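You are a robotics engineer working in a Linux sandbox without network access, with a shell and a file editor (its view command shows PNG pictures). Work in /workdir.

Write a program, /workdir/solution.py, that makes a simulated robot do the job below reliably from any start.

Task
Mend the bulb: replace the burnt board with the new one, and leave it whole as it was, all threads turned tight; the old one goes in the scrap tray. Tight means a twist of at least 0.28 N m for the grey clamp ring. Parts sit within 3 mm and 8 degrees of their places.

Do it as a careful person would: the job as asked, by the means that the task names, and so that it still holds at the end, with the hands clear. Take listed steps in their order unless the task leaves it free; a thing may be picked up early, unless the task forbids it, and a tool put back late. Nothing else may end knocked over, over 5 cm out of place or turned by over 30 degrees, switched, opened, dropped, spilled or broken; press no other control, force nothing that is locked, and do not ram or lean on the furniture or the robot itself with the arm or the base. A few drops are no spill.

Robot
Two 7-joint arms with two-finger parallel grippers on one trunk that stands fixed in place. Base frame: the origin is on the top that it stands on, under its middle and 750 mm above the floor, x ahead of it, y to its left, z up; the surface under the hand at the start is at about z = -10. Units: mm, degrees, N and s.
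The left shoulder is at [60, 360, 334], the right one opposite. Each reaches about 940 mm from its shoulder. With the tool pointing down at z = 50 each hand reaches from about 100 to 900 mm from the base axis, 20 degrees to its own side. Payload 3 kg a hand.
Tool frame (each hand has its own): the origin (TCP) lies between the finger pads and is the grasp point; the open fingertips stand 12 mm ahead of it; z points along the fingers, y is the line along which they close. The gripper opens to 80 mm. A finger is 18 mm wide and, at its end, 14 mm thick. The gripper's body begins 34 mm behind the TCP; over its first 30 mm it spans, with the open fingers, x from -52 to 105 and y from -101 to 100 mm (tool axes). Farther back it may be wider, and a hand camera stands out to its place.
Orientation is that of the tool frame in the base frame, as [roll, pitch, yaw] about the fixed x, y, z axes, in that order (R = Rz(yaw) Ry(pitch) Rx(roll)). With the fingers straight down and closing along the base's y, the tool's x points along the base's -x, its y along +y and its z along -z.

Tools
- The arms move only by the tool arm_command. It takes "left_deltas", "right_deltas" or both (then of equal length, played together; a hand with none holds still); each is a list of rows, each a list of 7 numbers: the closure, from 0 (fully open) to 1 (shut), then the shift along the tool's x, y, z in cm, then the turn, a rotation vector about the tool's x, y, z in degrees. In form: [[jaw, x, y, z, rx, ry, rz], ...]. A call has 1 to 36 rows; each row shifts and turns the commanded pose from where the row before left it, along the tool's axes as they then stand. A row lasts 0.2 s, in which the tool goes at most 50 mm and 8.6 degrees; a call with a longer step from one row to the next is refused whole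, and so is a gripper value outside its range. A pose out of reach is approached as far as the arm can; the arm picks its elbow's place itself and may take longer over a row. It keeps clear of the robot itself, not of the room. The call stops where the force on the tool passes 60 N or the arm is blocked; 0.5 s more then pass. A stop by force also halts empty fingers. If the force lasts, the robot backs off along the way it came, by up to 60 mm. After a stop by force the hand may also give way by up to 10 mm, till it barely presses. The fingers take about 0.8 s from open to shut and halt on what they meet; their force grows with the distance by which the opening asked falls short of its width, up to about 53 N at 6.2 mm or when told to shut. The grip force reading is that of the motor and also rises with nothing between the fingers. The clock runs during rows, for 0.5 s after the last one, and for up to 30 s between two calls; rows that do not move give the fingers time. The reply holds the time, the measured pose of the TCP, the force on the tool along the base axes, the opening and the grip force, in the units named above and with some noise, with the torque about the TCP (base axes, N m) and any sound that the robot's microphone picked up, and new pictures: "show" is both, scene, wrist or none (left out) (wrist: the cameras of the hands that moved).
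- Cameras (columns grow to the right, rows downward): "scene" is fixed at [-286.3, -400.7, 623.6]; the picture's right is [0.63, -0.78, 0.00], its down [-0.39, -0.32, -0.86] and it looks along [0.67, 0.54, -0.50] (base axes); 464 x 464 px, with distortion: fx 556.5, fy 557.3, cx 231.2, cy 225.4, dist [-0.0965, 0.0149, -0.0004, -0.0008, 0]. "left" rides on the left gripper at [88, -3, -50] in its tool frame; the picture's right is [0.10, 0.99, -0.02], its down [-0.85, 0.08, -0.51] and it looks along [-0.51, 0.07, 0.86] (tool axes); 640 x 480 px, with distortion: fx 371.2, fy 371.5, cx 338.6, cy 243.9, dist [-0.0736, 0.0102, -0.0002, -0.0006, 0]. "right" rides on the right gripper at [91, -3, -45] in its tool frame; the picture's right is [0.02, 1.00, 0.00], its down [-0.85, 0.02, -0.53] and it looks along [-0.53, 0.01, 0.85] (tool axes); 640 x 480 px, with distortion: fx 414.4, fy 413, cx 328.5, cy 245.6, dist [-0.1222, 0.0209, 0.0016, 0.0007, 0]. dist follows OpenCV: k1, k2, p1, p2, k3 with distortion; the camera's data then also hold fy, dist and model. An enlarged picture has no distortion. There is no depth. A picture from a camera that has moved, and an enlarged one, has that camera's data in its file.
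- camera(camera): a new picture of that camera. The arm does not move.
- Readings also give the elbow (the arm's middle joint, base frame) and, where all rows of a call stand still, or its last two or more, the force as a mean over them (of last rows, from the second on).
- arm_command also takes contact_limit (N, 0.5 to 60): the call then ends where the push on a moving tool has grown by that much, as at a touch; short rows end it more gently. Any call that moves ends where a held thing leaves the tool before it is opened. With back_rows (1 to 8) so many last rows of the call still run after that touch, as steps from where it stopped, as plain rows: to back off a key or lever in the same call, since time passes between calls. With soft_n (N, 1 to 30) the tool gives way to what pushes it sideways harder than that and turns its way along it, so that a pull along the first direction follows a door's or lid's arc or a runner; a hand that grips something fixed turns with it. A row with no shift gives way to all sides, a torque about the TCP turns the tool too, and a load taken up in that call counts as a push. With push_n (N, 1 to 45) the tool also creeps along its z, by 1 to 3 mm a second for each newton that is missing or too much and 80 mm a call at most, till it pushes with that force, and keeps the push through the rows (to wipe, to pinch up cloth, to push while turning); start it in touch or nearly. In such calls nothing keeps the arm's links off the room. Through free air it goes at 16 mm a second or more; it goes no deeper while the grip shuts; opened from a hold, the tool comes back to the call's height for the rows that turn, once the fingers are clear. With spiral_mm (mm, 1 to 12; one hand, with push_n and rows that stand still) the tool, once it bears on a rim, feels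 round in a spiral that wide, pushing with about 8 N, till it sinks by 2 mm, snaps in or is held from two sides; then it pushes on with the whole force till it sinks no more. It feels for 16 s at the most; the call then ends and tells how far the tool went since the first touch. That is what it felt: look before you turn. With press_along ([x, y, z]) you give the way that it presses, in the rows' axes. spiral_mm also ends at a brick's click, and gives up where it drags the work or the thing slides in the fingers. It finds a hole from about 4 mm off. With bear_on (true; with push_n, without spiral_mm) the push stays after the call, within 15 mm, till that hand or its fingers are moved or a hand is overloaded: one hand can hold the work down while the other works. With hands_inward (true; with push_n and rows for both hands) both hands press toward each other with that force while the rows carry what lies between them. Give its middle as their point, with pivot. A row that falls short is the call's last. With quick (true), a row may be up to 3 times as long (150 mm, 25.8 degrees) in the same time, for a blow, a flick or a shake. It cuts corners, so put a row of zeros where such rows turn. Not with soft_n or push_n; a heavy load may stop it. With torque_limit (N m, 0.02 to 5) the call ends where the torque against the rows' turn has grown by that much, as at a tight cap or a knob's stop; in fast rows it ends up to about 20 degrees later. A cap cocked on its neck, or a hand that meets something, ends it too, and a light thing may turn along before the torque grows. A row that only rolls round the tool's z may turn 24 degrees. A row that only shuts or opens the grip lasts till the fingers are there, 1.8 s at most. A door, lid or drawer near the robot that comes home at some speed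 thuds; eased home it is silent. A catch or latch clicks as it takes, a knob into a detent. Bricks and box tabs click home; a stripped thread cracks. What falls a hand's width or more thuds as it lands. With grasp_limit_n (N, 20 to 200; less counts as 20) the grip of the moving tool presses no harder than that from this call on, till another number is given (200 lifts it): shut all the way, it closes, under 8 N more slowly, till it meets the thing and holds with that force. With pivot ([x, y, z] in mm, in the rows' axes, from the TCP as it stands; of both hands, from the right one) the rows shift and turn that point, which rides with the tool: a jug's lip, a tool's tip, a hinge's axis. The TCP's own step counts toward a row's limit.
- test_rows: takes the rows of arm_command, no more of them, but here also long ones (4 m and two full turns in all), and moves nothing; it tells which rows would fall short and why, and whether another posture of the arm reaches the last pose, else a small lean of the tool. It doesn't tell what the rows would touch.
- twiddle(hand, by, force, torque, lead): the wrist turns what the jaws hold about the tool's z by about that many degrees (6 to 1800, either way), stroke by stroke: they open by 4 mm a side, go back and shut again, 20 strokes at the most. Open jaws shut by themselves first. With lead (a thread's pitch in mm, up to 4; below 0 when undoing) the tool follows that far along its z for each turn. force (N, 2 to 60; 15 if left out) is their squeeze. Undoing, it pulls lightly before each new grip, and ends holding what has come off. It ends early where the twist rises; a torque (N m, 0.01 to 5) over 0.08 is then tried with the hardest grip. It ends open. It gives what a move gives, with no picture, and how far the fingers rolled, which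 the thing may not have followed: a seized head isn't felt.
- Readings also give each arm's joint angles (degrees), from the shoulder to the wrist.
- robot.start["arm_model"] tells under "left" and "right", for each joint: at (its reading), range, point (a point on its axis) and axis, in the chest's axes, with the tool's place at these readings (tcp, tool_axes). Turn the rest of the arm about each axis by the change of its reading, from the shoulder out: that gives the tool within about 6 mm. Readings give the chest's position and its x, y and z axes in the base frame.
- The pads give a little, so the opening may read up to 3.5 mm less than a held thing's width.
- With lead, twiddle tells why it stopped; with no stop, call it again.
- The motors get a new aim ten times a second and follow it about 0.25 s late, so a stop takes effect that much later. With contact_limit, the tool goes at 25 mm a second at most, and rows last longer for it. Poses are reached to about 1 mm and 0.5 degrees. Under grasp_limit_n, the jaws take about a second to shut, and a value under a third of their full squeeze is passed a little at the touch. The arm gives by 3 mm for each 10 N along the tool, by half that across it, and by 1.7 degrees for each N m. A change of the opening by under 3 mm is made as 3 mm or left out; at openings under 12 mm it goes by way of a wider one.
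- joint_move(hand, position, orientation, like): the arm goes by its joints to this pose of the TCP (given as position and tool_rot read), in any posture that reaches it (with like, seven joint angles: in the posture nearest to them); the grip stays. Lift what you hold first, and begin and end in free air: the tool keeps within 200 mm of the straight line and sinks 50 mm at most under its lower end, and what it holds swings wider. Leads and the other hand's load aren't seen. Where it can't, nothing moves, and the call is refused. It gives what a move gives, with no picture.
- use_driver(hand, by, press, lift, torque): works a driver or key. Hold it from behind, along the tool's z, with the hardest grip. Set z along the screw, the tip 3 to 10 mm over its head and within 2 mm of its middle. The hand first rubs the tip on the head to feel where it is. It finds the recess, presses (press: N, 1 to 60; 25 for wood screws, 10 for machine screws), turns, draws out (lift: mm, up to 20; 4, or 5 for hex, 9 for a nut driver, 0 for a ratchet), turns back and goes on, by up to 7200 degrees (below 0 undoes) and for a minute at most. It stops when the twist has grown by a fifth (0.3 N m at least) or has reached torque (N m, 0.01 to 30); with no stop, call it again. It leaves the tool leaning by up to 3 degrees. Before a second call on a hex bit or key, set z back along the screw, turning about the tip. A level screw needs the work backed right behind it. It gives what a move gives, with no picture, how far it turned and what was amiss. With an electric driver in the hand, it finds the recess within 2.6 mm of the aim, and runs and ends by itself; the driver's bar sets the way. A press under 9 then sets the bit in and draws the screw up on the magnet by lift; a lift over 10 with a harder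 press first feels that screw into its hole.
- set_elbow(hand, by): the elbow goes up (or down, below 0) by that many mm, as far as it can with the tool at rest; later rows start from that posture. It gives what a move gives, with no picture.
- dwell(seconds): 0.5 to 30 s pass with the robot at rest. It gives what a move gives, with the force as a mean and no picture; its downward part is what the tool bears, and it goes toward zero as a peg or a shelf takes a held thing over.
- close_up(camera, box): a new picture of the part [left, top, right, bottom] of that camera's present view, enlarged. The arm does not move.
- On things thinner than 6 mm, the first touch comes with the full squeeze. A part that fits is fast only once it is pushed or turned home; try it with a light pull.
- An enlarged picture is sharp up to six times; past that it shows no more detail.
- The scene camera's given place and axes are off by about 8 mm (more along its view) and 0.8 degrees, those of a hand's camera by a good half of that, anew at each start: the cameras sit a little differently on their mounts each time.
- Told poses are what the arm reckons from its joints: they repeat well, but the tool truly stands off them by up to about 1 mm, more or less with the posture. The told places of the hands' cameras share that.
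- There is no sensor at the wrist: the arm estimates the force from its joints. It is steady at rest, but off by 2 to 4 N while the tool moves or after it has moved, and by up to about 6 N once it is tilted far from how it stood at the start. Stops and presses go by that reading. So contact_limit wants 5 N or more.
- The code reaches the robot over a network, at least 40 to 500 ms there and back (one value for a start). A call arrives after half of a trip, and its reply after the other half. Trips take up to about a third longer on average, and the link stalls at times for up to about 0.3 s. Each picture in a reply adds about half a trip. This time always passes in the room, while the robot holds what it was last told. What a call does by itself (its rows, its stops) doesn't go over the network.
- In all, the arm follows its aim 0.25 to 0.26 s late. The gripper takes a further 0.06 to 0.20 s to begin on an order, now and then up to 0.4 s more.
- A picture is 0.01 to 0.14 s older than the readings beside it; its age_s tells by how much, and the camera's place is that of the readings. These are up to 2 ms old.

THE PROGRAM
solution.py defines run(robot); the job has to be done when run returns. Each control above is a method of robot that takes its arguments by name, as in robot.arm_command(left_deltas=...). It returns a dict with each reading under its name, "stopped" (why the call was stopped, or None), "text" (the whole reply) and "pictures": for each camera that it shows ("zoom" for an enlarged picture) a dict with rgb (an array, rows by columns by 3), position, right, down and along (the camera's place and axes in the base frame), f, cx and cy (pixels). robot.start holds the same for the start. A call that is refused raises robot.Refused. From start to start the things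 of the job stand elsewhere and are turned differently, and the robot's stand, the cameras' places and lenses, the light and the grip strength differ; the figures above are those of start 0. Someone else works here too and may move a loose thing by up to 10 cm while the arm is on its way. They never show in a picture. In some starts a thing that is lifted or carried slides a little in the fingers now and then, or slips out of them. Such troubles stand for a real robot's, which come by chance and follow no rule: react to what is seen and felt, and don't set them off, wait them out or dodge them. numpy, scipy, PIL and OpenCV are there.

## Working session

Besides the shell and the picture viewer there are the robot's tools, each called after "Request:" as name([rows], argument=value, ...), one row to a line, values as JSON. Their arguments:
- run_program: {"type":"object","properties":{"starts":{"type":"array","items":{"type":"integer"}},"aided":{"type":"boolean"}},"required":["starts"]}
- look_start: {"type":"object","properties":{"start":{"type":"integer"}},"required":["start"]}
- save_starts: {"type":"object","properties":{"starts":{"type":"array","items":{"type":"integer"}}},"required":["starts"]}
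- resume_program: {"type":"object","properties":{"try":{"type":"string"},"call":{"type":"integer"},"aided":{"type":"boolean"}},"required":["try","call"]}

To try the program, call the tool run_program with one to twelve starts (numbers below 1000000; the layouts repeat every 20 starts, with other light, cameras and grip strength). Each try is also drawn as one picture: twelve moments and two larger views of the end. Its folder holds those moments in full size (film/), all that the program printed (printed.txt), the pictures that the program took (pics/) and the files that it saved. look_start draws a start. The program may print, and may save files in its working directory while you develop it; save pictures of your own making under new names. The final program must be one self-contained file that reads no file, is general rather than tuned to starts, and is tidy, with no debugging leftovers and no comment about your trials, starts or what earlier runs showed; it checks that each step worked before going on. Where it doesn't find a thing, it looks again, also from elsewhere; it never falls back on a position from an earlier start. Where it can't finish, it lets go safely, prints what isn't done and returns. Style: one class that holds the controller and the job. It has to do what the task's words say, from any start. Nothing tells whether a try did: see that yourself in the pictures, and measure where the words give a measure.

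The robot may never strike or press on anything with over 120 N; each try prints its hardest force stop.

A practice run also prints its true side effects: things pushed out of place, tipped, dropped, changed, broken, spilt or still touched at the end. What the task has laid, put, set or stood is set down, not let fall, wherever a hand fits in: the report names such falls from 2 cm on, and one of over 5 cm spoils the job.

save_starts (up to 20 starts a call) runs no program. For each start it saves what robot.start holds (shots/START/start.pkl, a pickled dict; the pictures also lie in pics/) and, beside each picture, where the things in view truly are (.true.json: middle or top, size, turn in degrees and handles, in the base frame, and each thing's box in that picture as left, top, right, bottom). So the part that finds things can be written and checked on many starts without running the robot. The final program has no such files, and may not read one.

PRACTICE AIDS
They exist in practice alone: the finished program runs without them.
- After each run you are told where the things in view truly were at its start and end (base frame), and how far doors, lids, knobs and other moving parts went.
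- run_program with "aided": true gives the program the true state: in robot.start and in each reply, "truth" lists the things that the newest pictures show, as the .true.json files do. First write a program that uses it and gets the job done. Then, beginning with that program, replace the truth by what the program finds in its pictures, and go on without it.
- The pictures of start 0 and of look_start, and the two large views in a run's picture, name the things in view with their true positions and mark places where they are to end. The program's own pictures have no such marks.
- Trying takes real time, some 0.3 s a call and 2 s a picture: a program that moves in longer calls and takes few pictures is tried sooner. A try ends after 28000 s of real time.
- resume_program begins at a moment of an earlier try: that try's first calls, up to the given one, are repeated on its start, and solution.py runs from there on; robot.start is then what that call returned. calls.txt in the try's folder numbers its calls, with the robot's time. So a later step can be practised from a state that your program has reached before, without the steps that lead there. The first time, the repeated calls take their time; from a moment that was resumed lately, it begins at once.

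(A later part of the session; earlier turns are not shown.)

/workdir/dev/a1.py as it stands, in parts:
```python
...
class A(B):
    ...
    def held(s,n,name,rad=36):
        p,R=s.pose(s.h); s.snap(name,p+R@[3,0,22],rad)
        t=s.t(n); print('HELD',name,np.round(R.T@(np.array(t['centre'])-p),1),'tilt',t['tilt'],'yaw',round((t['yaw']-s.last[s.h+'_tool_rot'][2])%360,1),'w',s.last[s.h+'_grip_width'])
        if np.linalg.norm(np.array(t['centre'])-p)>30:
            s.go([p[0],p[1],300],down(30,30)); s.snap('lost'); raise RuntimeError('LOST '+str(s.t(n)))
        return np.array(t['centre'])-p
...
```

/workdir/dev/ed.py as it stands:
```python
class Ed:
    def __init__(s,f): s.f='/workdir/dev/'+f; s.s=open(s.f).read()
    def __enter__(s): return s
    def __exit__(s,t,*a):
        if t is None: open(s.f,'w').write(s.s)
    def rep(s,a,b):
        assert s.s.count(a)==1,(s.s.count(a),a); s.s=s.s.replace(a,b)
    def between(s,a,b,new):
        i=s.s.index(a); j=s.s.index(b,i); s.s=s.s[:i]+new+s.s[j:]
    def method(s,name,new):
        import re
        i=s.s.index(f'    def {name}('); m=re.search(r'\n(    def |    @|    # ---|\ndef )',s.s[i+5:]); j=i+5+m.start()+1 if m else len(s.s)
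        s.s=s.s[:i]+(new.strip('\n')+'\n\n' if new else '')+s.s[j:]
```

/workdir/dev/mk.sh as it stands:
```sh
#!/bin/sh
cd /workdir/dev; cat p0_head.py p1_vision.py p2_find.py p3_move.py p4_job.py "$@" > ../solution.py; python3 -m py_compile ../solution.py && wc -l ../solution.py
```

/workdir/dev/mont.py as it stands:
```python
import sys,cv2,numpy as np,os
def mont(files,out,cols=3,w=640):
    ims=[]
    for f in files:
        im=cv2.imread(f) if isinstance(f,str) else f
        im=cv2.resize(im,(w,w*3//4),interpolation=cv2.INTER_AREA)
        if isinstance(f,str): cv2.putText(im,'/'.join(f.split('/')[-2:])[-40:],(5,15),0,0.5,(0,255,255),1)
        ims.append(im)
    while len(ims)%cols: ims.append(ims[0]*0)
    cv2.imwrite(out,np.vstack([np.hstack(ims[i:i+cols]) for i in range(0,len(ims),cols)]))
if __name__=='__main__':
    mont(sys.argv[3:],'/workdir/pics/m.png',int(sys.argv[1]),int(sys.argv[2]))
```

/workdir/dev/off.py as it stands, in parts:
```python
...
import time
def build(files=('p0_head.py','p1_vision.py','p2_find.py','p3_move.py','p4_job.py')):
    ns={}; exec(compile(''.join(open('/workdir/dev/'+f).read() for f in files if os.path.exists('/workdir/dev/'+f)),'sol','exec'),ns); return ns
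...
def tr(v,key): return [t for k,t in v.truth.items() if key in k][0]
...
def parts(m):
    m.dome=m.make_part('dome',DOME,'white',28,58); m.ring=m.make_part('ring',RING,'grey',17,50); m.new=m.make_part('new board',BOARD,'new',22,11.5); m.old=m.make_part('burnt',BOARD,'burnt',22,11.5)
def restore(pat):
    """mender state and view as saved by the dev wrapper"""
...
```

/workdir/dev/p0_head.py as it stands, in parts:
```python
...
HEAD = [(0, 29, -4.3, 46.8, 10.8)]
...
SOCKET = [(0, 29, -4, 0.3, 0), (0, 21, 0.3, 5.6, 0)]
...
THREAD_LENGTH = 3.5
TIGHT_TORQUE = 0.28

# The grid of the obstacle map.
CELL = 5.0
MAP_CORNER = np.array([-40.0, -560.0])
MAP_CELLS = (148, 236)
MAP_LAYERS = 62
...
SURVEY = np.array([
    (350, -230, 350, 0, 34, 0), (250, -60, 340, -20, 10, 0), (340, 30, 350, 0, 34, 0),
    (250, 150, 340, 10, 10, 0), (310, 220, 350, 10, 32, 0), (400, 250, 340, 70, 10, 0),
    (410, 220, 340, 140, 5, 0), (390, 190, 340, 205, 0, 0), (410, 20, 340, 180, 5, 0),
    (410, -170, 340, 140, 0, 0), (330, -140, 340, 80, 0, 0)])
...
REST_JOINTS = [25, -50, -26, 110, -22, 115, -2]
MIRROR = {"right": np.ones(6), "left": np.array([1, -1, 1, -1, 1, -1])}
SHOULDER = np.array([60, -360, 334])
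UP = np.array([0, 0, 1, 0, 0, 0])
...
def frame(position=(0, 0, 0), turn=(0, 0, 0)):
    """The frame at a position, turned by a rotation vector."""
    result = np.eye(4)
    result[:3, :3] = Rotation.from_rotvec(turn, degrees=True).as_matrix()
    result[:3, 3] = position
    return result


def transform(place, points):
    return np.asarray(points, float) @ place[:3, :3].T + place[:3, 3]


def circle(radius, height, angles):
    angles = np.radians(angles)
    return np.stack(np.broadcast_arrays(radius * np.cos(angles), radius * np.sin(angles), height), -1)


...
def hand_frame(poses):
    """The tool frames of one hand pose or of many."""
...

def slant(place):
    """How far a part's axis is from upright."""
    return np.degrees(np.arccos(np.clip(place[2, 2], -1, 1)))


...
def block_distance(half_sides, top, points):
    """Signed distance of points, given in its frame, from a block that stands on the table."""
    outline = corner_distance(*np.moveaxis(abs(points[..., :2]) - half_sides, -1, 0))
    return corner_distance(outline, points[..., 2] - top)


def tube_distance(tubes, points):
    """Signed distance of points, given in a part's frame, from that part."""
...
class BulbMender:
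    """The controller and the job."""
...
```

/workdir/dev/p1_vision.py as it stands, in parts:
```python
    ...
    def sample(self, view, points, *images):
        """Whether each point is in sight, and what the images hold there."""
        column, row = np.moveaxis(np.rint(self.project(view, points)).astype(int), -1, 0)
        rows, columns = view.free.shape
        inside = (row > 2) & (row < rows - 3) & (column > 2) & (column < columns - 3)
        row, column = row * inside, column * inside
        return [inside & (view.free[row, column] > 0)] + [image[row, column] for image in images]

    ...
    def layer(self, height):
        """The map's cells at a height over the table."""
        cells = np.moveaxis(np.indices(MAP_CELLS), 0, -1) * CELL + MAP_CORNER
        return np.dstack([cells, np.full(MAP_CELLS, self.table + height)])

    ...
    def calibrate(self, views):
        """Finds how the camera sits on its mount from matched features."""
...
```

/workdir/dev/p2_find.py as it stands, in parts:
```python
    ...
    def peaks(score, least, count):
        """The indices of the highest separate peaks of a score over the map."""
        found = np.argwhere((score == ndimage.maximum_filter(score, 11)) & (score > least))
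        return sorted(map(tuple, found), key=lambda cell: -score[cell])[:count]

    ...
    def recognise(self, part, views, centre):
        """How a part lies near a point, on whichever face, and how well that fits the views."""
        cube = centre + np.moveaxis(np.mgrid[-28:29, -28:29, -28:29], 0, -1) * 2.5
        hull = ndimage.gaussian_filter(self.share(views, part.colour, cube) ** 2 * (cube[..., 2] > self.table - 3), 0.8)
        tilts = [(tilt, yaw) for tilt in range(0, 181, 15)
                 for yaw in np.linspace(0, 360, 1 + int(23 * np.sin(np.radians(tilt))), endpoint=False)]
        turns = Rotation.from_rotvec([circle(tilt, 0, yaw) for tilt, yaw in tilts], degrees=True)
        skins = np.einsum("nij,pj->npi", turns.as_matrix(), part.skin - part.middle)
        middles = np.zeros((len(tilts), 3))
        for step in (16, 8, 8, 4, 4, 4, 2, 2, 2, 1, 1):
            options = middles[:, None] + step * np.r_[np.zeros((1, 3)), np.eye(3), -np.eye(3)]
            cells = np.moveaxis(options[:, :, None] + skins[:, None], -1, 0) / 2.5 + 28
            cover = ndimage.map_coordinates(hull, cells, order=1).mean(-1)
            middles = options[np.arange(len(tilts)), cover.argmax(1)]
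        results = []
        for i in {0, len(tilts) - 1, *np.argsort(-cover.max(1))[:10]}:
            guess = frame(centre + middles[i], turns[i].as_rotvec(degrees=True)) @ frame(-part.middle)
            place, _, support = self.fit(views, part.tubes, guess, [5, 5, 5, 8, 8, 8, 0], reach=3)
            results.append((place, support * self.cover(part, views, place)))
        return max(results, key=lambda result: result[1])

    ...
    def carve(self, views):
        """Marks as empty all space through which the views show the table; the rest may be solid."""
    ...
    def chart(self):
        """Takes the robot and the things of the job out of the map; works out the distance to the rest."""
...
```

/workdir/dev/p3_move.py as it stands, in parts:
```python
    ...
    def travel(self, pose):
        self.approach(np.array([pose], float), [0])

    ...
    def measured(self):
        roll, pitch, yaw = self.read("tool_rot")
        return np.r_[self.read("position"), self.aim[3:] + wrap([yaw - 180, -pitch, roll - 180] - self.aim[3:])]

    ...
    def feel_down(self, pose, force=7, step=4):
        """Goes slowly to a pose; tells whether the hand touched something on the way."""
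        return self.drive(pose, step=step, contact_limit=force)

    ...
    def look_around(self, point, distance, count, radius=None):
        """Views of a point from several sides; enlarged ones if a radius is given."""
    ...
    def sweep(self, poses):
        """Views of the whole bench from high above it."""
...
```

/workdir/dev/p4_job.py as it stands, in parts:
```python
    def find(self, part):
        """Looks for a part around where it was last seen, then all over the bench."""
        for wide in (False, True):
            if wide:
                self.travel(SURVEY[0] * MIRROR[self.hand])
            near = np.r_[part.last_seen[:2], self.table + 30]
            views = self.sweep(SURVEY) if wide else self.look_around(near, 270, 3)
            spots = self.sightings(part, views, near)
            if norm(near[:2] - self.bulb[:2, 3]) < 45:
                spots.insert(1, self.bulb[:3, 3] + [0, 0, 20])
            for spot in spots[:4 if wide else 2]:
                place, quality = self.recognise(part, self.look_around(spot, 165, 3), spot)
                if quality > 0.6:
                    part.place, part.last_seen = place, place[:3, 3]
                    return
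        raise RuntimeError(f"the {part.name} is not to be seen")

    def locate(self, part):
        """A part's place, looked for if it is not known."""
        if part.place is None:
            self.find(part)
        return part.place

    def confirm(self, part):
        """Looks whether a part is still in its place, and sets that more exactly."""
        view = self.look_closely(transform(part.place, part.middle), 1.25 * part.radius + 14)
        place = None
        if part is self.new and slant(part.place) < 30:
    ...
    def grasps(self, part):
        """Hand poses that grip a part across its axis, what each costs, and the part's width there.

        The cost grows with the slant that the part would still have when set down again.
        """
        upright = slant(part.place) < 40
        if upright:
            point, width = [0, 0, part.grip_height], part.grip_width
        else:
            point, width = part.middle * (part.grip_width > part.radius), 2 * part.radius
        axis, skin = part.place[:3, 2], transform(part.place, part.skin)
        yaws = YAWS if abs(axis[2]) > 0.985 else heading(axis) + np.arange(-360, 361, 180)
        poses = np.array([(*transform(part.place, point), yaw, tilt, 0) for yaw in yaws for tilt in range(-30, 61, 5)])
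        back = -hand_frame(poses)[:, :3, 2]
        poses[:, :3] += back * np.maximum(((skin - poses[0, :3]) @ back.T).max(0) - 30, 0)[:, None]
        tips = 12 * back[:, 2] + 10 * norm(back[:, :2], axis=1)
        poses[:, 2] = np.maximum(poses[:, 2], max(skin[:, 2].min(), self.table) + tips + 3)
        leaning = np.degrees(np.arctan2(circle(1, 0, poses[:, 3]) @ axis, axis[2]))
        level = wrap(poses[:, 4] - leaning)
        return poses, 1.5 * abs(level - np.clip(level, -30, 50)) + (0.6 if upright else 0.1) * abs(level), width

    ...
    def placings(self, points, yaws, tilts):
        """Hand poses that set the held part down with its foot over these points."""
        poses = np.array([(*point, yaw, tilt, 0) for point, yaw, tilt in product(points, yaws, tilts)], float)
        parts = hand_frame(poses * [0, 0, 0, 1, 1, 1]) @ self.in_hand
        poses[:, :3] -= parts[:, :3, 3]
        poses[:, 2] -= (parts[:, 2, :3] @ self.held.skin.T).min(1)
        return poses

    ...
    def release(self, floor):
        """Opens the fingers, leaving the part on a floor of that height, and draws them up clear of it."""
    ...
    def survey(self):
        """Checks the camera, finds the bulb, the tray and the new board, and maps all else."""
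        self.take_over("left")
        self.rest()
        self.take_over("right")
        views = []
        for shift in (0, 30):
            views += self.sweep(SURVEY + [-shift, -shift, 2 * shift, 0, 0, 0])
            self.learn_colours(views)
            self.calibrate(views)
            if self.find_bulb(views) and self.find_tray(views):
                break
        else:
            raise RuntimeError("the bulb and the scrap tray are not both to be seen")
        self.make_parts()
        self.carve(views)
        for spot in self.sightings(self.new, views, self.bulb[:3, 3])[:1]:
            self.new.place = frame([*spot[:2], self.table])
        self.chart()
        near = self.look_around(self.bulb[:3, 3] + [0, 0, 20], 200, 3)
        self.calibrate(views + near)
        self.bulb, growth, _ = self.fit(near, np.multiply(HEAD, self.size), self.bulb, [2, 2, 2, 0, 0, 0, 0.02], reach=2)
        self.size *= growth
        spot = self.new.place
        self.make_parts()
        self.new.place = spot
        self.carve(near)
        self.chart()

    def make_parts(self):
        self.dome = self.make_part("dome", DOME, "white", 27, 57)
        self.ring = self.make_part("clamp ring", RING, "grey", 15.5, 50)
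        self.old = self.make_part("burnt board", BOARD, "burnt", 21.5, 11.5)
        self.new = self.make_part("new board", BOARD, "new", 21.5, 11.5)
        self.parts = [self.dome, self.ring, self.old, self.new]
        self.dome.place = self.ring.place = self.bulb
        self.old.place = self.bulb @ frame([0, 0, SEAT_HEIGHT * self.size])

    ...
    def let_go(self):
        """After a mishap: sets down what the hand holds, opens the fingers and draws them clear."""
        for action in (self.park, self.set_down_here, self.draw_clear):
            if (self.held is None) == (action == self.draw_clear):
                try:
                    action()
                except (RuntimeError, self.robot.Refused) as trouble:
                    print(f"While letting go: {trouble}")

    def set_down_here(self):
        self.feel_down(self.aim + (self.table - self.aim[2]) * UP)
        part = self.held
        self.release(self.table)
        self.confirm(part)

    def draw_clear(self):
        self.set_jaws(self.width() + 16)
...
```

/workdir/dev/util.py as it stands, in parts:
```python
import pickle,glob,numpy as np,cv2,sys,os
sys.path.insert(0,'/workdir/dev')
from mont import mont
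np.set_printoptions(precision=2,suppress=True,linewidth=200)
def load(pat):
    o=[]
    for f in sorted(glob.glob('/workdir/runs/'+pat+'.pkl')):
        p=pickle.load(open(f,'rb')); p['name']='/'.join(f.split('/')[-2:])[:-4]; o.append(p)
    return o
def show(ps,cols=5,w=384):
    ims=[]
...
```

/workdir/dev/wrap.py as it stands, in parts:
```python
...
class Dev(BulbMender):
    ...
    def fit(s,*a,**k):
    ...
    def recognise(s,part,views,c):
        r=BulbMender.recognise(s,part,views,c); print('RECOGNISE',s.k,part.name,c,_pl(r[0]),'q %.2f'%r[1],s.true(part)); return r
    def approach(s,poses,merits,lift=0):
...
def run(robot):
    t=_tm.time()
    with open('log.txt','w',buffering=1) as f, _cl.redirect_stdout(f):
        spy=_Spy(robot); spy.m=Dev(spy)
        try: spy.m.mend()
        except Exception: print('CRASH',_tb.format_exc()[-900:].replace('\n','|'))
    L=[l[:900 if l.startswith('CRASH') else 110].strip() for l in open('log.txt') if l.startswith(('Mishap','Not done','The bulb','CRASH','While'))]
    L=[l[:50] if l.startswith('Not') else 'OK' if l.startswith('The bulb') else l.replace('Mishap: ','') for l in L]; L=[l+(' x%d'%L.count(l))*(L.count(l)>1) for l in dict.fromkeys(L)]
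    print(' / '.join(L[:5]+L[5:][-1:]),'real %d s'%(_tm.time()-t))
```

```bash
cd /workdir/dev; cp -r /workdir/dev /workdir/dev_bak_025 2>/dev/null; cat > e1.py <<'E'
from ed import Ed
with Ed('p0_head.py') as e:
    e.rep('''def slant(place):''','''def tip_drop(poses):
    """How far the lowest corner of the fingertips is below the TCP at these hand poses."""
    tilts = np.radians(poses[:, 4])
    return 12 * np.cos(tilts) + 10 * abs(np.sin(tilts))


def slant(place):''')
with Ed('p2_find.py') as e:
    e.method('sightings','''
    def sightings(self, part, views):
        """Places where something of a part's colour and size lies, the likeliest first."""
        heights = np.arange(5, 200, 10)
        points = np.stack([self.layer(height) for height in heights], 2)
        share = self.share(views, part.colour, points)
        span, rise = 2 * int(part.radius * 0.8 / CELL) + 1, int(part.radius / 5) + 1
        inner = ndimage.uniform_filter(share, (span, span, 1))
        around = ndimage.uniform_filter(share, (2 * span + 3, 2 * span + 3, 1))
        score = inner * (inner - np.maximum(around, np.roll(inner, -rise, 2)))
        aside = norm(points[..., :2] - self.bulb[:2, 3], axis=-1)
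        score[(heights > np.where(aside < 60, 130, 45)) | (aside < 35) & (heights < 75)] = 0
        score[ndimage.binary_erosion(self.solid[:, :, 16], iterations=3) | (self.own_room(self.layer(0)) < 10)] = 0
        score *= (score > 0.04) * np.exp(-norm(points[..., :2] - part.last_seen[:2], axis=-1) / 600)
        return [points[cell] for cell in self.peaks(score, 0, 7)]
''')
    e.rep('''        cube = centre + np.moveaxis(''','''        views = sorted((view for view in views if self.sample(view, centre)[0]),
                       key=lambda view: norm(view.told[:3, 3] - centre))[:5]
        if len(views) < 2:
            return frame(centre), 0.0
        cube = centre + np.moveaxis(''')
with Ed('p3_move.py') as e:
    e.method('room','''
    def own_room(self, points):
        """How far points are from the robot's mast, its stands and its idle shoulder."""
        gaps = [tube_distance([(0, 60, -20, 60, 0)], points),
                tube_distance([(0, 78, -20, 150, 0), (0, 36, 0, 900, 0)], points + [45, 0, 0])]
        for hand, mirror in MIRROR.items():
            stand = points - SHOULDER * mirror[:3] * [1, 1, 0]
            gaps += [tube_distance([(0, 88, -20, 150, 0), (0, 72, 0, 410, 0)], stand),
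                     block_distance([100, 112], 2, stand)]
            if hand != self.hand:
                turn = mirror[3] * self.reply[f"{hand}_joint angles"][0]
                housings = circle(np.array([-80, 50, 85]), [334, 270, 334], turn - 90)
                gaps += [norm(stand - housing, axis=-1) - 72 for housing in housings]
        return np.min(gaps, 0)

    def room(self, points, ignore=None):
        """How far points are from the robot itself, the wall and everything on the table."""
        cells = np.moveaxis((points - [*MAP_CORNER, self.table + CELL]) / CELL, -1, 0)
        over = np.maximum(cells[2] - MAP_LAYERS + 1, 0) * CELL
        fixture, tray = transform(inv(self.plate), points), transform(inv(self.tray), points)
        gaps = [np.hypot(ndimage.map_coordinates(self.distances, cells, order=1, mode="nearest"), over) - 8,
                585 - points[..., 0], self.own_room(points),
                block_distance(np.multiply([66, 46], self.size), 15, fixture),
                block_distance(np.multiply([37, 31], self.size), 42, fixture),
                tube_distance(np.multiply([(0, 20, -45, 0, 0), (0, 29, -15, 0, 0), SOCKET[1]], self.size),
                              points - self.bulb[:3, 3]),
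                np.maximum(block_distance(self.tray_half, 26, tray),
                           np.minimum(-block_distance(self.tray_half - 5, 999, tray), tray[..., 2] - 4))]
        gaps += [tube_distance(part.tubes, transform(inv(part.place), points))
                 for part in self.parts if part.place is not None and part is not ignore]
        return np.min(gaps, 0)
''')
with Ed('p4_job.py') as e:
    e.method('find','''
    def search(self, part, views):
        """Takes a closer look at what in the views is most like a part; tells whether that is it."""
        spots = self.sightings(part, views) + [self.bulb[:3, 3] + [0, 0, 20]]
        guesses = sorted((self.recognise(part, views, spot) for spot in spots), key=lambda guess: -guess[1])
        for spot in [transform(place, part.middle) for place, likeness in guesses[:3] if likeness > 0.25]:
            place, likeness = self.recognise(part, self.look_around(spot, 165, 3), spot)
            if likeness > 0.55:
                part.place, part.last_seen = place, spot
                return True
        return False
''')
    e.method('locate','''
    def locate(self, part):
        """A part's place. If it is lost, it is looked for where it was last seen, then all over the bench."""
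        near = np.r_[part.last_seen[:2], self.table + 30]
        if part.place is None and not self.search(part, self.look_around(near, 270, 3)):
            self.travel(SURVEY[0] * MIRROR[self.hand])
            if not self.search(part, self.sweep(SURVEY)):
                raise RuntimeError(f"the {part.name} is not to be seen")
        return part.place
''')
    e.rep('''        tips = 12 * back[:, 2] + 10 * norm(back[:, :2], axis=1)
        poses[:, 2] = np.maximum(poses[:, 2], max(skin[:, 2].min(), self.table) + tips + 3)
''','''        poses[:, 2] = np.maximum(poses[:, 2], max(skin[:, 2].min(), self.table) + tip_drop(poses) + 3)
''')
    e.rep('''        poses[:, :3] -= parts[:, :3, 3]
        poses[:, 2] -= (parts[:, 2, :3] @ self.held.skin.T).min(1)
''','''        drop = -parts[:, 2, 3] - (parts[:, 2, :3] @ self.held.skin.T).min(1)
        poses[:, :3] += np.c_[-parts[:, :2, 3], np.maximum(drop, tip_drop(poses) + 2)]
''')
    e.method('set_down_here','''
    def set_down_here(self):
        part = self.held
        self.feel_down(self.aim + (self.table - self.aim[2]) * UP)
        self.release(transform(hand_frame(self.measured()) @ self.in_hand, part.skin)[:, 2].min())
        self.confirm(part)
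''')
    e.between('''        self.make_parts()
        self.carve(views)''','''    def make_parts''','''        self.make_parts()
        self.carve(views)
        self.chart()
        near = self.look_around(self.bulb[:3, 3] + [0, 0, 20], 200, 3)
        self.calibrate(views + near)
        self.bulb, growth, _ = self.fit(near, np.multiply(HEAD, self.size), self.bulb, [2, 2, 2, 0, 0, 0, 0.02], reach=2)
        self.size *= growth
        self.make_parts()
        if not self.search(self.new, views + near):
            raise RuntimeError("the new board is not to be seen")
        self.carve(near)
        self.chart()

''')
E
python3 e1.py; cat > t2.py <<'E'
from off import *
from multiprocessing import Pool
def job(a):
    run,pat,key=a
    R=restore(run+'/*'); first=[v for _,v in R[:11]]
    import fnmatch
    sel=[(m,v) for m,v in R if any(fnmatch.fnmatch(v.name.split('/')[1],p) for p in pat.split())]
    m=R[15][0]; m.empty=np.zeros(MAP_CELLS+(MAP_LAYERS,),bool); m.hand='right'; m.reply={'left_joint angles':REST_JOINTS}; m.new.place=None
    m.carve(first); m.chart()
    vs=[v for _,v in sel]; part={'new':m.new,'ring':m.ring,'dome':m.dome,'burnt':m.old}[key]
    T=tr(vs[-1],{'new':'new board','ring':'clamp ring','dome':'dome','burnt':'burnt board'}[key]); t=time.time(); o=[]
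    for s in m.sightings(part,vs)+[m.bulb[:3,3]+[0,0,20]]:
        p,q=m.recognise(part,vs,s); d=norm(transform(p,part.middle)[:2]-T['centre'][:2]); o.append(('[%.2f]' if d<8 else '%.2f')%q)
    return f'{run} {pat} {key} '+' '.join(o)+' %.0fs'%(time.time()-t)
if __name__=='__main__':
    runs=sorted(r.split('/')[-1] for r in glob.glob('/workdir/runs/02[025]*'))+['019_start2']
    J=[(r,'00* 01[0-4]*','new') for r in runs]+[('025_start13',p,k) for p in('03[3-5]*','04[2-9]* 05[0-2]*') for k in('ring','dome','burnt','new')]+[('025_start15','03[3-5]*','ring'),('025_start14','02[0-2]*','ring'),('025_start16','039* 04*','ring'),('025_start16','039* 04*','dome'),('025_start16','039* 04*','burnt')]
    for l in Pool(os.cpu_count()).imap(job,J): print(l)
E
nproc; OMP_NUM_THREADS=1 timeout 570 python3 t2.py
```

```text
2
020_start0 00* 01[0-4]* new [0.63] 0.14 0.49 0.17 0.24 0.25 0.20 0.14 13smultiprocessing.pool.RemoteTraceback: 
"""
Traceback (most recent call last):
  File "/workdir/dev/t2.py", line 8, in job
    m=R[15][0]; m.empty=np.zeros(MAP_CELLS+(MAP_LAYERS,),bool); m.hand='right'; m.reply={'left_joint angles':REST_JOINTS}; m.new.place=None
                                                                                                                           ^^^^^
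AttributeError: 'BulbMender' object has no attribute 'new'
"""

The above exception was the direct cause of the following exception:

Traceback (most recent call last):
  File "/workdir/dev/t2.py", line 18, in <module>
    for l in Pool(os.cpu_count()).imap(job,J): print(l)
             ~~~~~~~~~~~~~~~~~~~~~~~~~^^^^^^^
AttributeError: 'BulbMender' object has no attribute 'new'
```

```bash
cd /workdir/dev; sed -i "s/m=R\[15\]\[0\];/m=[a for a,_ in R[14:] if a.bulb is not None and a.tray is not None][0];/; s/runs=sorted(r.split('\/')\[-1\] for r in glob.glob('\/workdir\/runs\/02\[025\]\*'))/runs=sorted(r.split('\/')[-1] for r in glob.glob('\/workdir\/runs\/02[025]*') if not r.endswith(('020_start1','020_start0')))/" t2.py; OMP_NUM_THREADS=1 timeout 570 python3 t2.py
```

```text
020_start3 00* 01[0-4]* new [0.66] 0.23 0.30 0.28 0.30 0.21 0.15 0.15 12s
020_start4 00* 01[0-4]* new 0.17 [0.62] 0.29 0.23 0.39 0.27 0.29 0.19 14s
022_start0 00* 01[0-4]* new [0.62] 0.16 0.37 0.14 0.23 0.21 0.27 0.17 14s
022_start1 00* 01[0-4]* new [0.68] 0.13 0.18 0.32 0.13 0.27 0.23 0.21 14s
022_start10 00* 01[0-4]* new [0.62] 0.14 0.38 0.20 0.27 0.41 0.32 0.12 13s
022_start5 00* 01[0-4]* new 0.21 [0.61] 0.22 0.24 0.22 0.31 0.22 0.11 13s
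022_start6 00* 01[0-4]* new [0.60] 0.22 0.45 0.28 0.22 0.18 0.14 0.18 12s
022_start7 00* 01[0-4]* new [0.63] 0.13 0.22 0.31 0.18 0.27 0.25 0.11 12s
022_start8 00* 01[0-4]* new [0.62] 0.15 0.35 0.27 0.25 0.25 0.22 0.14 13s
022_start9 00* 01[0-4]* new [0.70] 0.13 0.33 0.28 0.15 0.26 0.25 0.19 13s
025_start11 00* 01[0-4]* new 0.29 [0.76] 0.23 0.24 0.21 0.35 0.27 0.17 13s
025_start12 00* 01[0-4]* new [0.64] 0.19 0.23 0.20 0.25 0.26 0.33 0.15 15s
025_start13 00* 01[0-4]* new [0.57] 0.16 0.25 0.25 0.25 0.41 0.26 0.16 13s
025_start14 00* 01[0-4]* new 0.14 [0.65] 0.41 0.26 0.16 0.25 0.23 0.17 14s
025_start15 00* 01[0-4]* new [0.68] 0.21 0.25 0.52 0.20 0.20 0.27 0.20 12s
025_start16 00* 01[0-4]* new 0.20 [0.58] 0.55 0.26 0.18 0.21 0.15 0.18 13s
025_start17 00* 01[0-4]* new [0.70] 0.20 0.28 0.17 0.24 0.31 0.26 0.19 13s
025_start18 00* 01[0-4]* new 0.20 [0.62] 0.23 0.24 0.20 0.19 0.16 0.21 14s
025_start19 00* 01[0-4]* new 0.10 [0.64] 0.44 0.25 0.31 0.28 0.28 0.18 13s
019_start2 00* 01[0-4]* new [0.65] 0.10 0.39 0.17 0.27 0.29 0.19 0.27 13s
025_start13 03[3-5]* ring 0.17 [0.55] 0.00 0.00 0.21 0.05 0.07 6s
025_start13 03[3-5]* dome [0.87] 0.37 0.30 0.22 0.16 0.18 0.45 0.38 4s
025_start13 03[3-5]* burnt 0.25 0.29 0.26 0.24 [0.00] 0.24 0.00 0.14 6s
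025_start13 03[3-5]* new [0.47] 0.22 0.47 0.35 0.38 0.30 0.31 [0.65] 7s
025_start13 04[2-9]* 05[0-2]* ring 0.25 0.13 [0.49] 0.13 0.15 0.17 0.06 0.03 15s
025_start13 04[2-9]* 05[0-2]* dome 0.47 [0.73] 0.18 0.18 0.14 0.07 0.21 0.49 7s
025_start13 04[2-9]* 05[0-2]* burnt [0.39] 0.32 0.21 0.17 0.10 0.10 0.17 0.06 14s
025_start13 04[2-9]* 05[0-2]* new [0.36] 0.25 0.36 0.22 0.22 0.38 0.24 [0.48] 13s
025_start15 03[3-5]* ring 0.25 [0.52] 0.00 0.00 0.00 0.07 4s
025_start14 02[0-2]* ring [0.51] 0.13 0.07 0.17 0.00 0.00 0.00 [0.31] 6s
025_start16 039* 04* ring [0.47] 0.19 0.19 0.19 0.17 0.02 12s
025_start16 039* 04* dome [0.83] 0.52 0.16 0.04 0.18 0.18 0.09 0.52 8s
025_start16 039* 04* burnt [0.37] 0.22 0.11 0.13 0.10 0.07 0.11 0.17 12s
```

```bash
cd /workdir/dev; cat > e1.py <<'E'
from ed import Ed
with Ed('p0_head.py') as e:
    e.rep('''TIGHT_TORQUE = 0.28
''','''TIGHT_TORQUE = 0.28
# How well the model of a part of each colour has to fit close views for it to count as found.
LEAST_LIKENESS = {"white": 0.66, "grey": 0.52, "burnt": 0.45, "new": 0.68}
''')
with Ed('p4_job.py') as e:
    e.rep("if likeness > 0.55:","if likeness > LEAST_LIKENESS[part.colour]:")
with Ed('wrap.py') as e:
    e.rep("r=BulbMender.recognise(s,part,views,c); print(","r=BulbMender.recognise(s,part,views,c); print('far' if _sys._getframe(1).f_code.co_name!='search' else 'NEAR',")
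    e.rep("'real %d s'%(_tm.time()-t))","'real %d s'%(_tm.time()-t)); open('cwd.txt','w').write(__import__('os').getcwd())")
E
python3 e1.py; ./mk.sh wrap.py
```

```text
1468 ../solution.py
```

Request:
run_program(starts=[13,14,40,41,42,43,44,45,46,47], aided=true)

```text
start 13: the program ran to its end; ended at 742 s after 400 calls; force stops 0; side effects: none; picture: runs/026_start13/film.png
truly, at the start (base frame, mm): new board middle [136.0, 31.0, 8.0], turned 91.0 degrees; white bulb dome middle [279.0, 129.0, 100.0], turned -88.0 degrees; scrap tray top [290.0, -54.0, 2.0], turned 162.0 degrees; spray bottle middle [516.0, -152.0, 133.0], turned -140.0 degrees; leaflet middle [446.0, 241.0, 121.0], turned -88.0 degrees; scrap tray middle [290.0, -54.0, 11.0], turned 162.0 degrees
truly, at the end (base frame, mm): white bulb dome middle [279.0, 129.0, 100.0], turned -90.0 degrees; burnt board middle [290.0, -56.0, 12.0], turned -68.0 degrees; scrap tray top [290.0, -54.0, 2.0], turned 162.0 degrees; scrap tray middle [290.0, -54.0, 11.0], turned 162.0 degrees; spray bottle middle [516.0, -152.0, 133.0], turned -140.0 degrees; leaflet middle [446.0, 241.0, 121.0], turned -88.0 degrees
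OK real 731 s

start 14: the program ran to its end; ended at 489 s after 293 calls; force stops 0; side effects: none; picture: runs/026_start14/film.png
truly, at the start (base frame, mm): new board middle [257.0, -37.0, 2.0], turned 28.0 degrees; white bulb dome middle [234.0, 158.0, 93.0], turned -92.0 degrees; scrap tray top [121.0, -10.0, -4.0], turned -166.0 degrees; leaflet middle [485.0, 121.0, 118.0], turned -89.0 degrees
truly, at the end (base frame, mm): white bulb dome middle [234.0, 158.0, 93.0], turned -94.0 degrees; burnt board middle [122.0, -12.0, 6.0], turned 18.0 degrees; scrap tray top [121.0, -10.0, -4.0], turned -166.0 degrees; leaflet middle [485.0, 121.0, 118.0], turned -89.0 degrees; scrap tray middle [121.0, -10.0, 4.0], turned -166.0 degrees
OK real 566 s

start 40: the program ran to its end; ended at 853 s after 453 calls; force stops 0; side effects: none; picture: runs/026_start40/film.png
truly, at the start (base frame, mm): new board middle [219.0, -33.0, 1.0], turned -15.0 degrees; white bulb dome middle [348.0, 76.0, 99.0], turned -89.0 degrees; scrap tray top [368.0, -128.0, -6.0], turned -81.0 degrees; leaflet middle [561.0, 184.0, 123.0], turned -98.0 degrees; spray bottle middle [343.0, 233.0, 125.0], turned 62.0 degrees; scrap tray middle [368.0, -128.0, 3.0], turned -81.0 degrees
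truly, at the end (base frame, mm): white bulb dome middle [348.0, 76.0, 99.0], turned -89.0 degrees; burnt board middle [369.0, -127.0, 5.0], turned -89.0 degrees; scrap tray top [368.0, -128.0, -6.0], turned -81.0 degrees; spray bottle middle [343.0, 233.0, 125.0], turned 62.0 degrees; leaflet middle [561.0, 184.0, 123.0], turned -98.0 degrees; scrap tray middle [368.0, -128.0, 3.0], turned -81.0 degrees
OK real 818 s

start 41: the program ran to its end; ended at 489 s after 318 calls; force stops 0; side effects: none; picture: runs/026_start41/film.png
truly, at the start (base frame, mm): new board middle [156.0, 207.0, 7.0], turned 146.0 degrees; white bulb dome middle [281.0, 245.0, 101.0], turned -86.0 degrees; scrap tray top [285.0, -19.0, 1.0], turned 67.0 degrees; leaflet middle [465.0, 175.0, 131.0], turned -89.0 degrees; frosted plastic cup middle [429.0, 591.0, 59.0], turned -133.0 degrees; scrap tray middle [285.0, -19.0, 9.0], turned 67.0 degrees; copper armature middle [570.0, -179.0, 53.0], turned 89.0 degrees
truly, at the end (base frame, mm): white bulb dome middle [281.0, 245.0, 101.0], turned -66.0 degrees; burnt board middle [285.0, -18.0, 11.0], turned -126.0 degrees; scrap tray top [285.0, -19.0, 1.0], turned 67.0 degrees; leaflet middle [465.0, 175.0, 131.0], turned -89.0 degrees; scrap tray middle [285.0, -19.0, 9.0], turned 67.0 degrees; copper armature middle [570.0, -179.0, 53.0], turned 89.0 degrees
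OK real 510 s

start 42: the program ran to its end; ended at 645 s after 425 calls; force stops 0; side effects: none; picture: runs/026_start42/film.png
truly, at the start (base frame, mm): new board middle [279.0, -21.0, 9.0], turned 95.0 degrees; white bulb dome middle [373.0, 116.0, 104.0], turned -88.0 degrees; scrap tray top [359.0, -54.0, 3.0], turned 91.0 degrees; leaflet middle [545.0, 40.0, 124.0], turned -92.0 degrees; scrap tray middle [359.0, -54.0, 11.0], turned 91.0 degrees
truly, at the end (base frame, mm): white bulb dome middle [373.0, 116.0, 104.0], turned -87.0 degrees; burnt board middle [354.0, -52.0, 13.0], turned -85.0 degrees; scrap tray top [360.0, -53.0, 3.0], turned 91.0 degrees; leaflet middle [545.0, 40.0, 124.0], turned -92.0 degrees; scrap tray middle [360.0, -53.0, 11.0], turned 91.0 degrees
OK real 670 s

start 43: the program ran to its end; ended at 566 s after 305 calls; force stops 0; side effects: none; picture: runs/026_start43/film.png
truly, at the start (base frame, mm): new board middle [363.0, -131.0, 8.0], turned 66.0 degrees; white bulb dome middle [342.0, 142.0, 97.0], turned -96.0 degrees; scrap tray top [355.0, -24.0, 2.0], turned -93.0 degrees; leaflet middle [615.0, 197.0, 131.0], turned -99.0 degrees; spray bottle middle [520.0, 572.0, 133.0], turned -67.0 degrees
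truly, at the end (base frame, mm): white bulb dome middle [342.0, 142.0, 97.0], turned -94.0 degrees; burnt board middle [355.0, -21.0, 12.0], turned -134.0 degrees; scrap tray top [355.0, -24.0, 2.0], turned -93.0 degrees; scrap tray middle [355.0, -24.0, 10.0], turned -93.0 degrees; leaflet middle [615.0, 197.0, 131.0], turned -99.0 degrees
OK real 619 s

start 44: the program ran to its end; ended at 443 s after 285 calls; force stops 0; side effects: none; picture: runs/026_start44/film.png
truly, at the start (base frame, mm): new board middle [135.0, 184.0, 10.0], turned 162.0 degrees; white bulb dome middle [214.0, 138.0, 106.0], turned -93.0 degrees; scrap tray top [158.0, -46.0, 3.0], turned -131.0 degrees; leaflet middle [432.0, 144.0, 135.0], turned -80.0 degrees; frosted plastic cup middle [358.0, 568.0, 62.0], turned 117.0 degrees
truly, at the end (base frame, mm): white bulb dome middle [214.0, 138.0, 106.0], turned -93.0 degrees; burnt board middle [149.0, -38.0, 14.0], turned 17.0 degrees; scrap tray top [158.0, -46.0, 3.0], turned -131.0 degrees; leaflet middle [432.0, 144.0, 135.0], turned -80.0 degrees; scrap tray middle [158.0, -46.0, 12.0], turned -131.0 degrees
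OK real 515 s

start 45: the program ran to its end; ended at 335 s after 211 calls; force stops 0; side effects: none; picture: runs/026_start45/film.png
truly, at the start (base frame, mm): new board middle [271.0, -130.0, 7.0], turned -104.0 degrees; white bulb dome middle [314.0, 74.0, 99.0], turned -86.0 degrees; scrap tray top [387.0, -35.0, 1.0], turned 45.0 degrees; leaflet middle [581.0, 108.0, 125.0], turned -86.0 degrees
truly, at the end (base frame, mm): new board middle [271.0, -130.0, 7.0], turned -104.0 degrees; grey clamp ring middle [160.0, 121.0, 5.0], turned -85.0 degrees; white bulb dome middle [321.0, 241.0, 20.0], turned -56.0 degrees; burnt board middle [386.0, -35.0, 11.0], turned -83.0 degrees; scrap tray top [387.0, -35.0, 1.0], turned 45.0 degrees; scrap tray middle [387.0, -35.0, 9.0], turned 45.0 degrees; leaflet middle [581.0, 108.0, 125.0], turned -86.0 degrees
the two pins are not to be seen x6 / Not done: find the pins; seat the new board; screw real 338 s

start 46: the program ran to its end; ended at 820 s after 432 calls; force stops 0; side effects: none; picture: runs/026_start46/film.png
truly, at the start (base frame, mm): new board middle [263.0, 64.0, 7.0], turned -37.0 degrees; white bulb dome middle [374.0, 157.0, 108.0], turned -96.0 degrees; scrap tray top [313.0, -56.0, 0.0], turned -99.0 degrees; spray bottle middle [491.0, 534.0, 130.0], turned 102.0 degrees; leaflet middle [632.0, 117.0, 139.0], turned -95.0 degrees; frosted plastic cup middle [504.0, -303.0, 58.0], turned 137.0 degrees; scrap tray middle [313.0, -56.0, 8.0], turned -99.0 degrees
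truly, at the end (base frame, mm): white bulb dome middle [374.0, 157.0, 108.0], turned -96.0 degrees; burnt board middle [313.0, -57.0, 11.0], turned -96.0 degrees; scrap tray top [313.0, -56.0, 0.0], turned -99.0 degrees; scrap tray middle [313.0, -56.0, 8.0], turned -99.0 degrees; leaflet middle [632.0, 117.0, 139.0], turned -95.0 degrees
the clamp ring is not to be seen / OK real 811 s

start 47: the program ran to its end; ended at 492 s after 320 calls; force stops 0; side effects: none; picture: runs/026_start47/film.png
truly, at the start (base frame, mm): new board middle [194.0, 64.0, 3.0], turned -90.0 degrees; white bulb dome middle [364.0, 65.0, 104.0], turned -91.0 degrees; scrap tray top [294.0, -99.0, -4.0], turned -43.0 degrees; leaflet middle [627.0, -32.0, 115.0], turned -88.0 degrees; frosted plastic cup middle [420.0, -340.0, 55.0], turned 63.0 degrees; scrap tray middle [294.0, -99.0, 5.0], turned -43.0 degrees
truly, at the end (base frame, mm): white bulb dome middle [364.0, 65.0, 104.0], turned -92.0 degrees; burnt board middle [294.0, -98.0, 8.0], turned -81.0 degrees; scrap tray top [294.0, -99.0, -4.0], turned -43.0 degrees; scrap tray middle [294.0, -99.0, 5.0], turned -43.0 degrees; leaflet middle [627.0, -32.0, 115.0], turned -88.0 degrees
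OK real 550 s
```

```bash
cd /workdir/dev; cat ../runs/026_start45/cwd.txt; echo; ls ../runs/026_start45 | grep pins | head -4; python3 util.py 3 480 '026_start45/02[7-9]*' '026_start45/03[0-2]*'; grep -h "NEAR" ../runs/026_start4[06]/log.txt ../runs/026_start13/log.txt | cut -c1-170; grep -h "far RECOG.*ring" ../runs/026_start46/log.txt | cut -c1-170
```

```text
/workdir/runs/026_start45
027_measure_pins_z.pkl
028_measure_pins_z.pkl
029_measure_pins_z.pkl
030_measure_pins_z.pkl
NEAR RECOGNISE 17 new board [219.  -33.5   2.2] [218.9 -32.7  -9.3] ax[-0.1 -0.4 57.3] yaw0.0 q 0.92 TRUE [219.0, -33.0] [-10.0, 12.0] tilt0 yaw-15.0
NEAR RECOGNISE 17 new board [262.9  63.6   8.3] [262.6  63.5  -3.6] ax[ 0.2 -0.3 57.3] yaw0.0 q 0.90 TRUE [263.0, 64.0] [-5.0, 18.0] tilt0 yaw-37.0
NEAR RECOGNISE 41 clamp ring [180.1 235.2   6.7] [182.2 235.   -1. ] ax[-7.7  9.7 55.9] yaw0.7 q 0.44 TRUE [181.0, 237.0] [-5.0, 13.0] tilt0 yaw-104.0
NEAR RECOGNISE 58 clamp ring [181.1 236.3  14.5] [180.7 236.6  -4.4] ax[ 0.2 -0.4 57.3] yaw-0.0 q 0.66 TRUE [181.0, 237.0] [-5.0, 13.0] tilt0 yaw-104.0
NEAR RECOGNISE 17 new board [135.5  29.7   7.7] [135.9  29.9  -2.1] ax[ 0.3 -0.1 57.3] yaw-0.0 q 0.88 TRUE [136.0, 31.0] [-2.0, 18.0] tilt0 yaw91.0
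far RECOGNISE 38 clamp ring [180.  235.   11.3] [182.  235.4  -2. ] ax[-12.1  -1.1  56. ] yaw-0.8 q 0.29 TRUE [181.0, 237.0] [-5.0, 13.0] tilt0 yaw-104.0
far RECOGNISE 38 clamp ring [400.  185.   11.3] [389.2 176.2  43.6] ax[ 32.9 -44.2 -15.7] yaw45.6 q 0.15 TRUE [181.0, 237.0] [-5.0, 13.0] tilt0 yaw-104.0
far RECOGNISE 38 clamp ring [170.  275.   41.3] [139.5 273.4  12.7] ax[-16.1  24.3  49.3] yaw4.3 q 0.23 TRUE [181.0, 237.0] [-5.0, 13.0] tilt0 yaw-104.0
far RECOGNISE 38 clamp ring [135.  235.   41.3] [128.1 261.2  20.3] ax[-21.6  29.4  44.2] yaw7.8 q 0.17 TRUE [181.0, 237.0] [-5.0, 13.0] tilt0 yaw-104.0
far RECOGNISE 38 clamp ring [465.  525.   11.3] [474.2 508.3  21.5] ax[-17.7  -7.1 -54. ] yaw-118.7 q 0.16 TRUE [181.0, 237.0] [-5.0, 13.0] tilt0 yaw-104.0
far RECOGNISE 38 clamp ring [445.  465.   31.3] [459.3 498.3  33.4] ax[-48.3   0.4 -30.8] yaw180.0 q 0.10 TRUE [181.0, 237.0] [-5.0, 13.0] tilt0 yaw-104.0
far RECOGNISE 38 clamp ring [  5.  235.   41.3] [ -9.3 263.7  22.3] ax[  0.3 -37.  -43.7] yaw0.2 q 0.22 TRUE [181.0, 237.0] [-5.0, 13.0] tilt0 yaw-104.0
far RECOGNISE 38 clamp ring [373.6 156.6 103.2] [375.7 168.   58.4] ax[ 30.9 -48.2  -2.1] yaw33.9 q 0.16 TRUE [181.0, 237.0] [-5.0, 13.0] tilt0 yaw-104.0
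far RECOGNISE 52 clamp ring [170.  275.   41.3] [130.5 288.8  40.9] ax[ 30.6 -38.5 -29.3] yaw58.1 q 0.16 TRUE [181.0, 237.0] [-5.0, 13.0] tilt0 yaw-104.0
far RECOGNISE 52 clamp ring [170.  395.   41.3] [139.4 390.   28.6] ax[ 45.2  15.8 -31.5] yaw-131.2 q 0.16 TRUE [181.0, 237.0] [-5.0, 13.0] tilt0 yaw-104.0
far RECOGNISE 52 clamp ring [ 370.  -560.    41.3] [ 368.  -556.3   27.1] ax[ 16.  -36.4  41.3] yaw6.7 q 0.16 TRUE [181.0, 237.0] [-5.0, 13.0] tilt0 yaw-104.0
far RECOGNISE 52 clamp ring [ 170.  -355.    41.3] [ 164.  -356.2   24.2] ax[-54.7  -0.1  17.1] yaw9.2 q 0.17 TRUE [181.0, 237.0] [-5.0, 13.0] tilt0 yaw-104.0
far RECOGNISE 52 clamp ring [ 170.  -280.    41.3] [ 139.7 -276.1   17.5] ax[-25.2 -28.9  42.6] yaw-7.8 q 0.15 TRUE [181.0, 237.0] [-5.0, 13.0] tilt0 yaw-104.0
far RECOGNISE 52 clamp ring [ 525.  -345.    11.3] [ 525.2 -316.2    7.4] ax[ 42.8 -25.1  28.7] yaw11.5 q 0.10 TRUE [181.0, 237.0] [-5.0, 13.0] tilt0 yaw-104.0
far RECOGNISE 52 clamp ring [-35.  235.   31.3] [-38.7 268.4  20.2] ax[  2.1 -33.7 -46.3] yaw1.3 q 0.22 TRUE [181.0, 237.0] [-5.0, 13.0] tilt0 yaw-104.0
far RECOGNISE 52 clamp ring [373.6 156.6 103.2] [365.7 157.7  72.5] ax[ 28.7 -49.6   1.4] yaw29.3 q 0.04 TRUE [181.0, 237.0] [-5.0, 13.0] tilt0 yaw-104.0
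far RECOGNISE 55 clamp ring [185.  235.   11.3] [181.  236.2  23.4] ax[  0.6   0.5 -57.3] yaw-0.0 q 0.39 TRUE [181.0, 237.0] [-5.0, 13.0] tilt0 yaw-104.0
far RECOGNISE 55 clamp ring [170.  280.   41.3] [127.3 285.8  36.3] ax[ 29.5 -30.9 -38.1] yaw74.1 q 0.20 TRUE [181.0, 237.0] [-5.0, 13.0] tilt0 yaw-104.0
far RECOGNISE 55 clamp ring [410.  155.   11.3] [400.7 145.8  29.9] ax[-8.1 54.1 17.2] yaw6.1 q 0.13 TRUE [181.0, 237.0] [-5.0, 13.0] tilt0 yaw-104.0
far RECOGNISE 55 clamp ring [-40.  235.   41.3] [-34.9 265.5  23.9] ax[  0.5 -43.8 -37. ] yaw0.5 q 0.24 TRUE [181.0, 237.0] [-5.0, 13.0] tilt0 yaw-104.0
far RECOGNISE 55 clamp ring [470.  510.    1.3] [471.  512.5  21.7] ax[-36.5  12.4 -42.4] yaw143.0 q 0.12 TRUE [181.0, 237.0] [-5.0, 13.0] tilt0 yaw-104.0
far RECOGNISE 55 clamp ring [170.  400.   31.3] [144.4 375.9  19.4] ax[ 52.2  -4.1 -23.2] yaw-179.4 q 0.11 TRUE [181.0, 237.0] [-5.0, 13.0] tilt0 yaw-104.0
far RECOGNISE 55 clamp ring [373.6 156.6 103.2] [385.3 153.2  61.7] ax[-36.9  43.8  -0.7] yaw40.9 q 0.12 TRUE [181.0, 237.0] [-5.0, 13.0] tilt0 yaw-104.0
```

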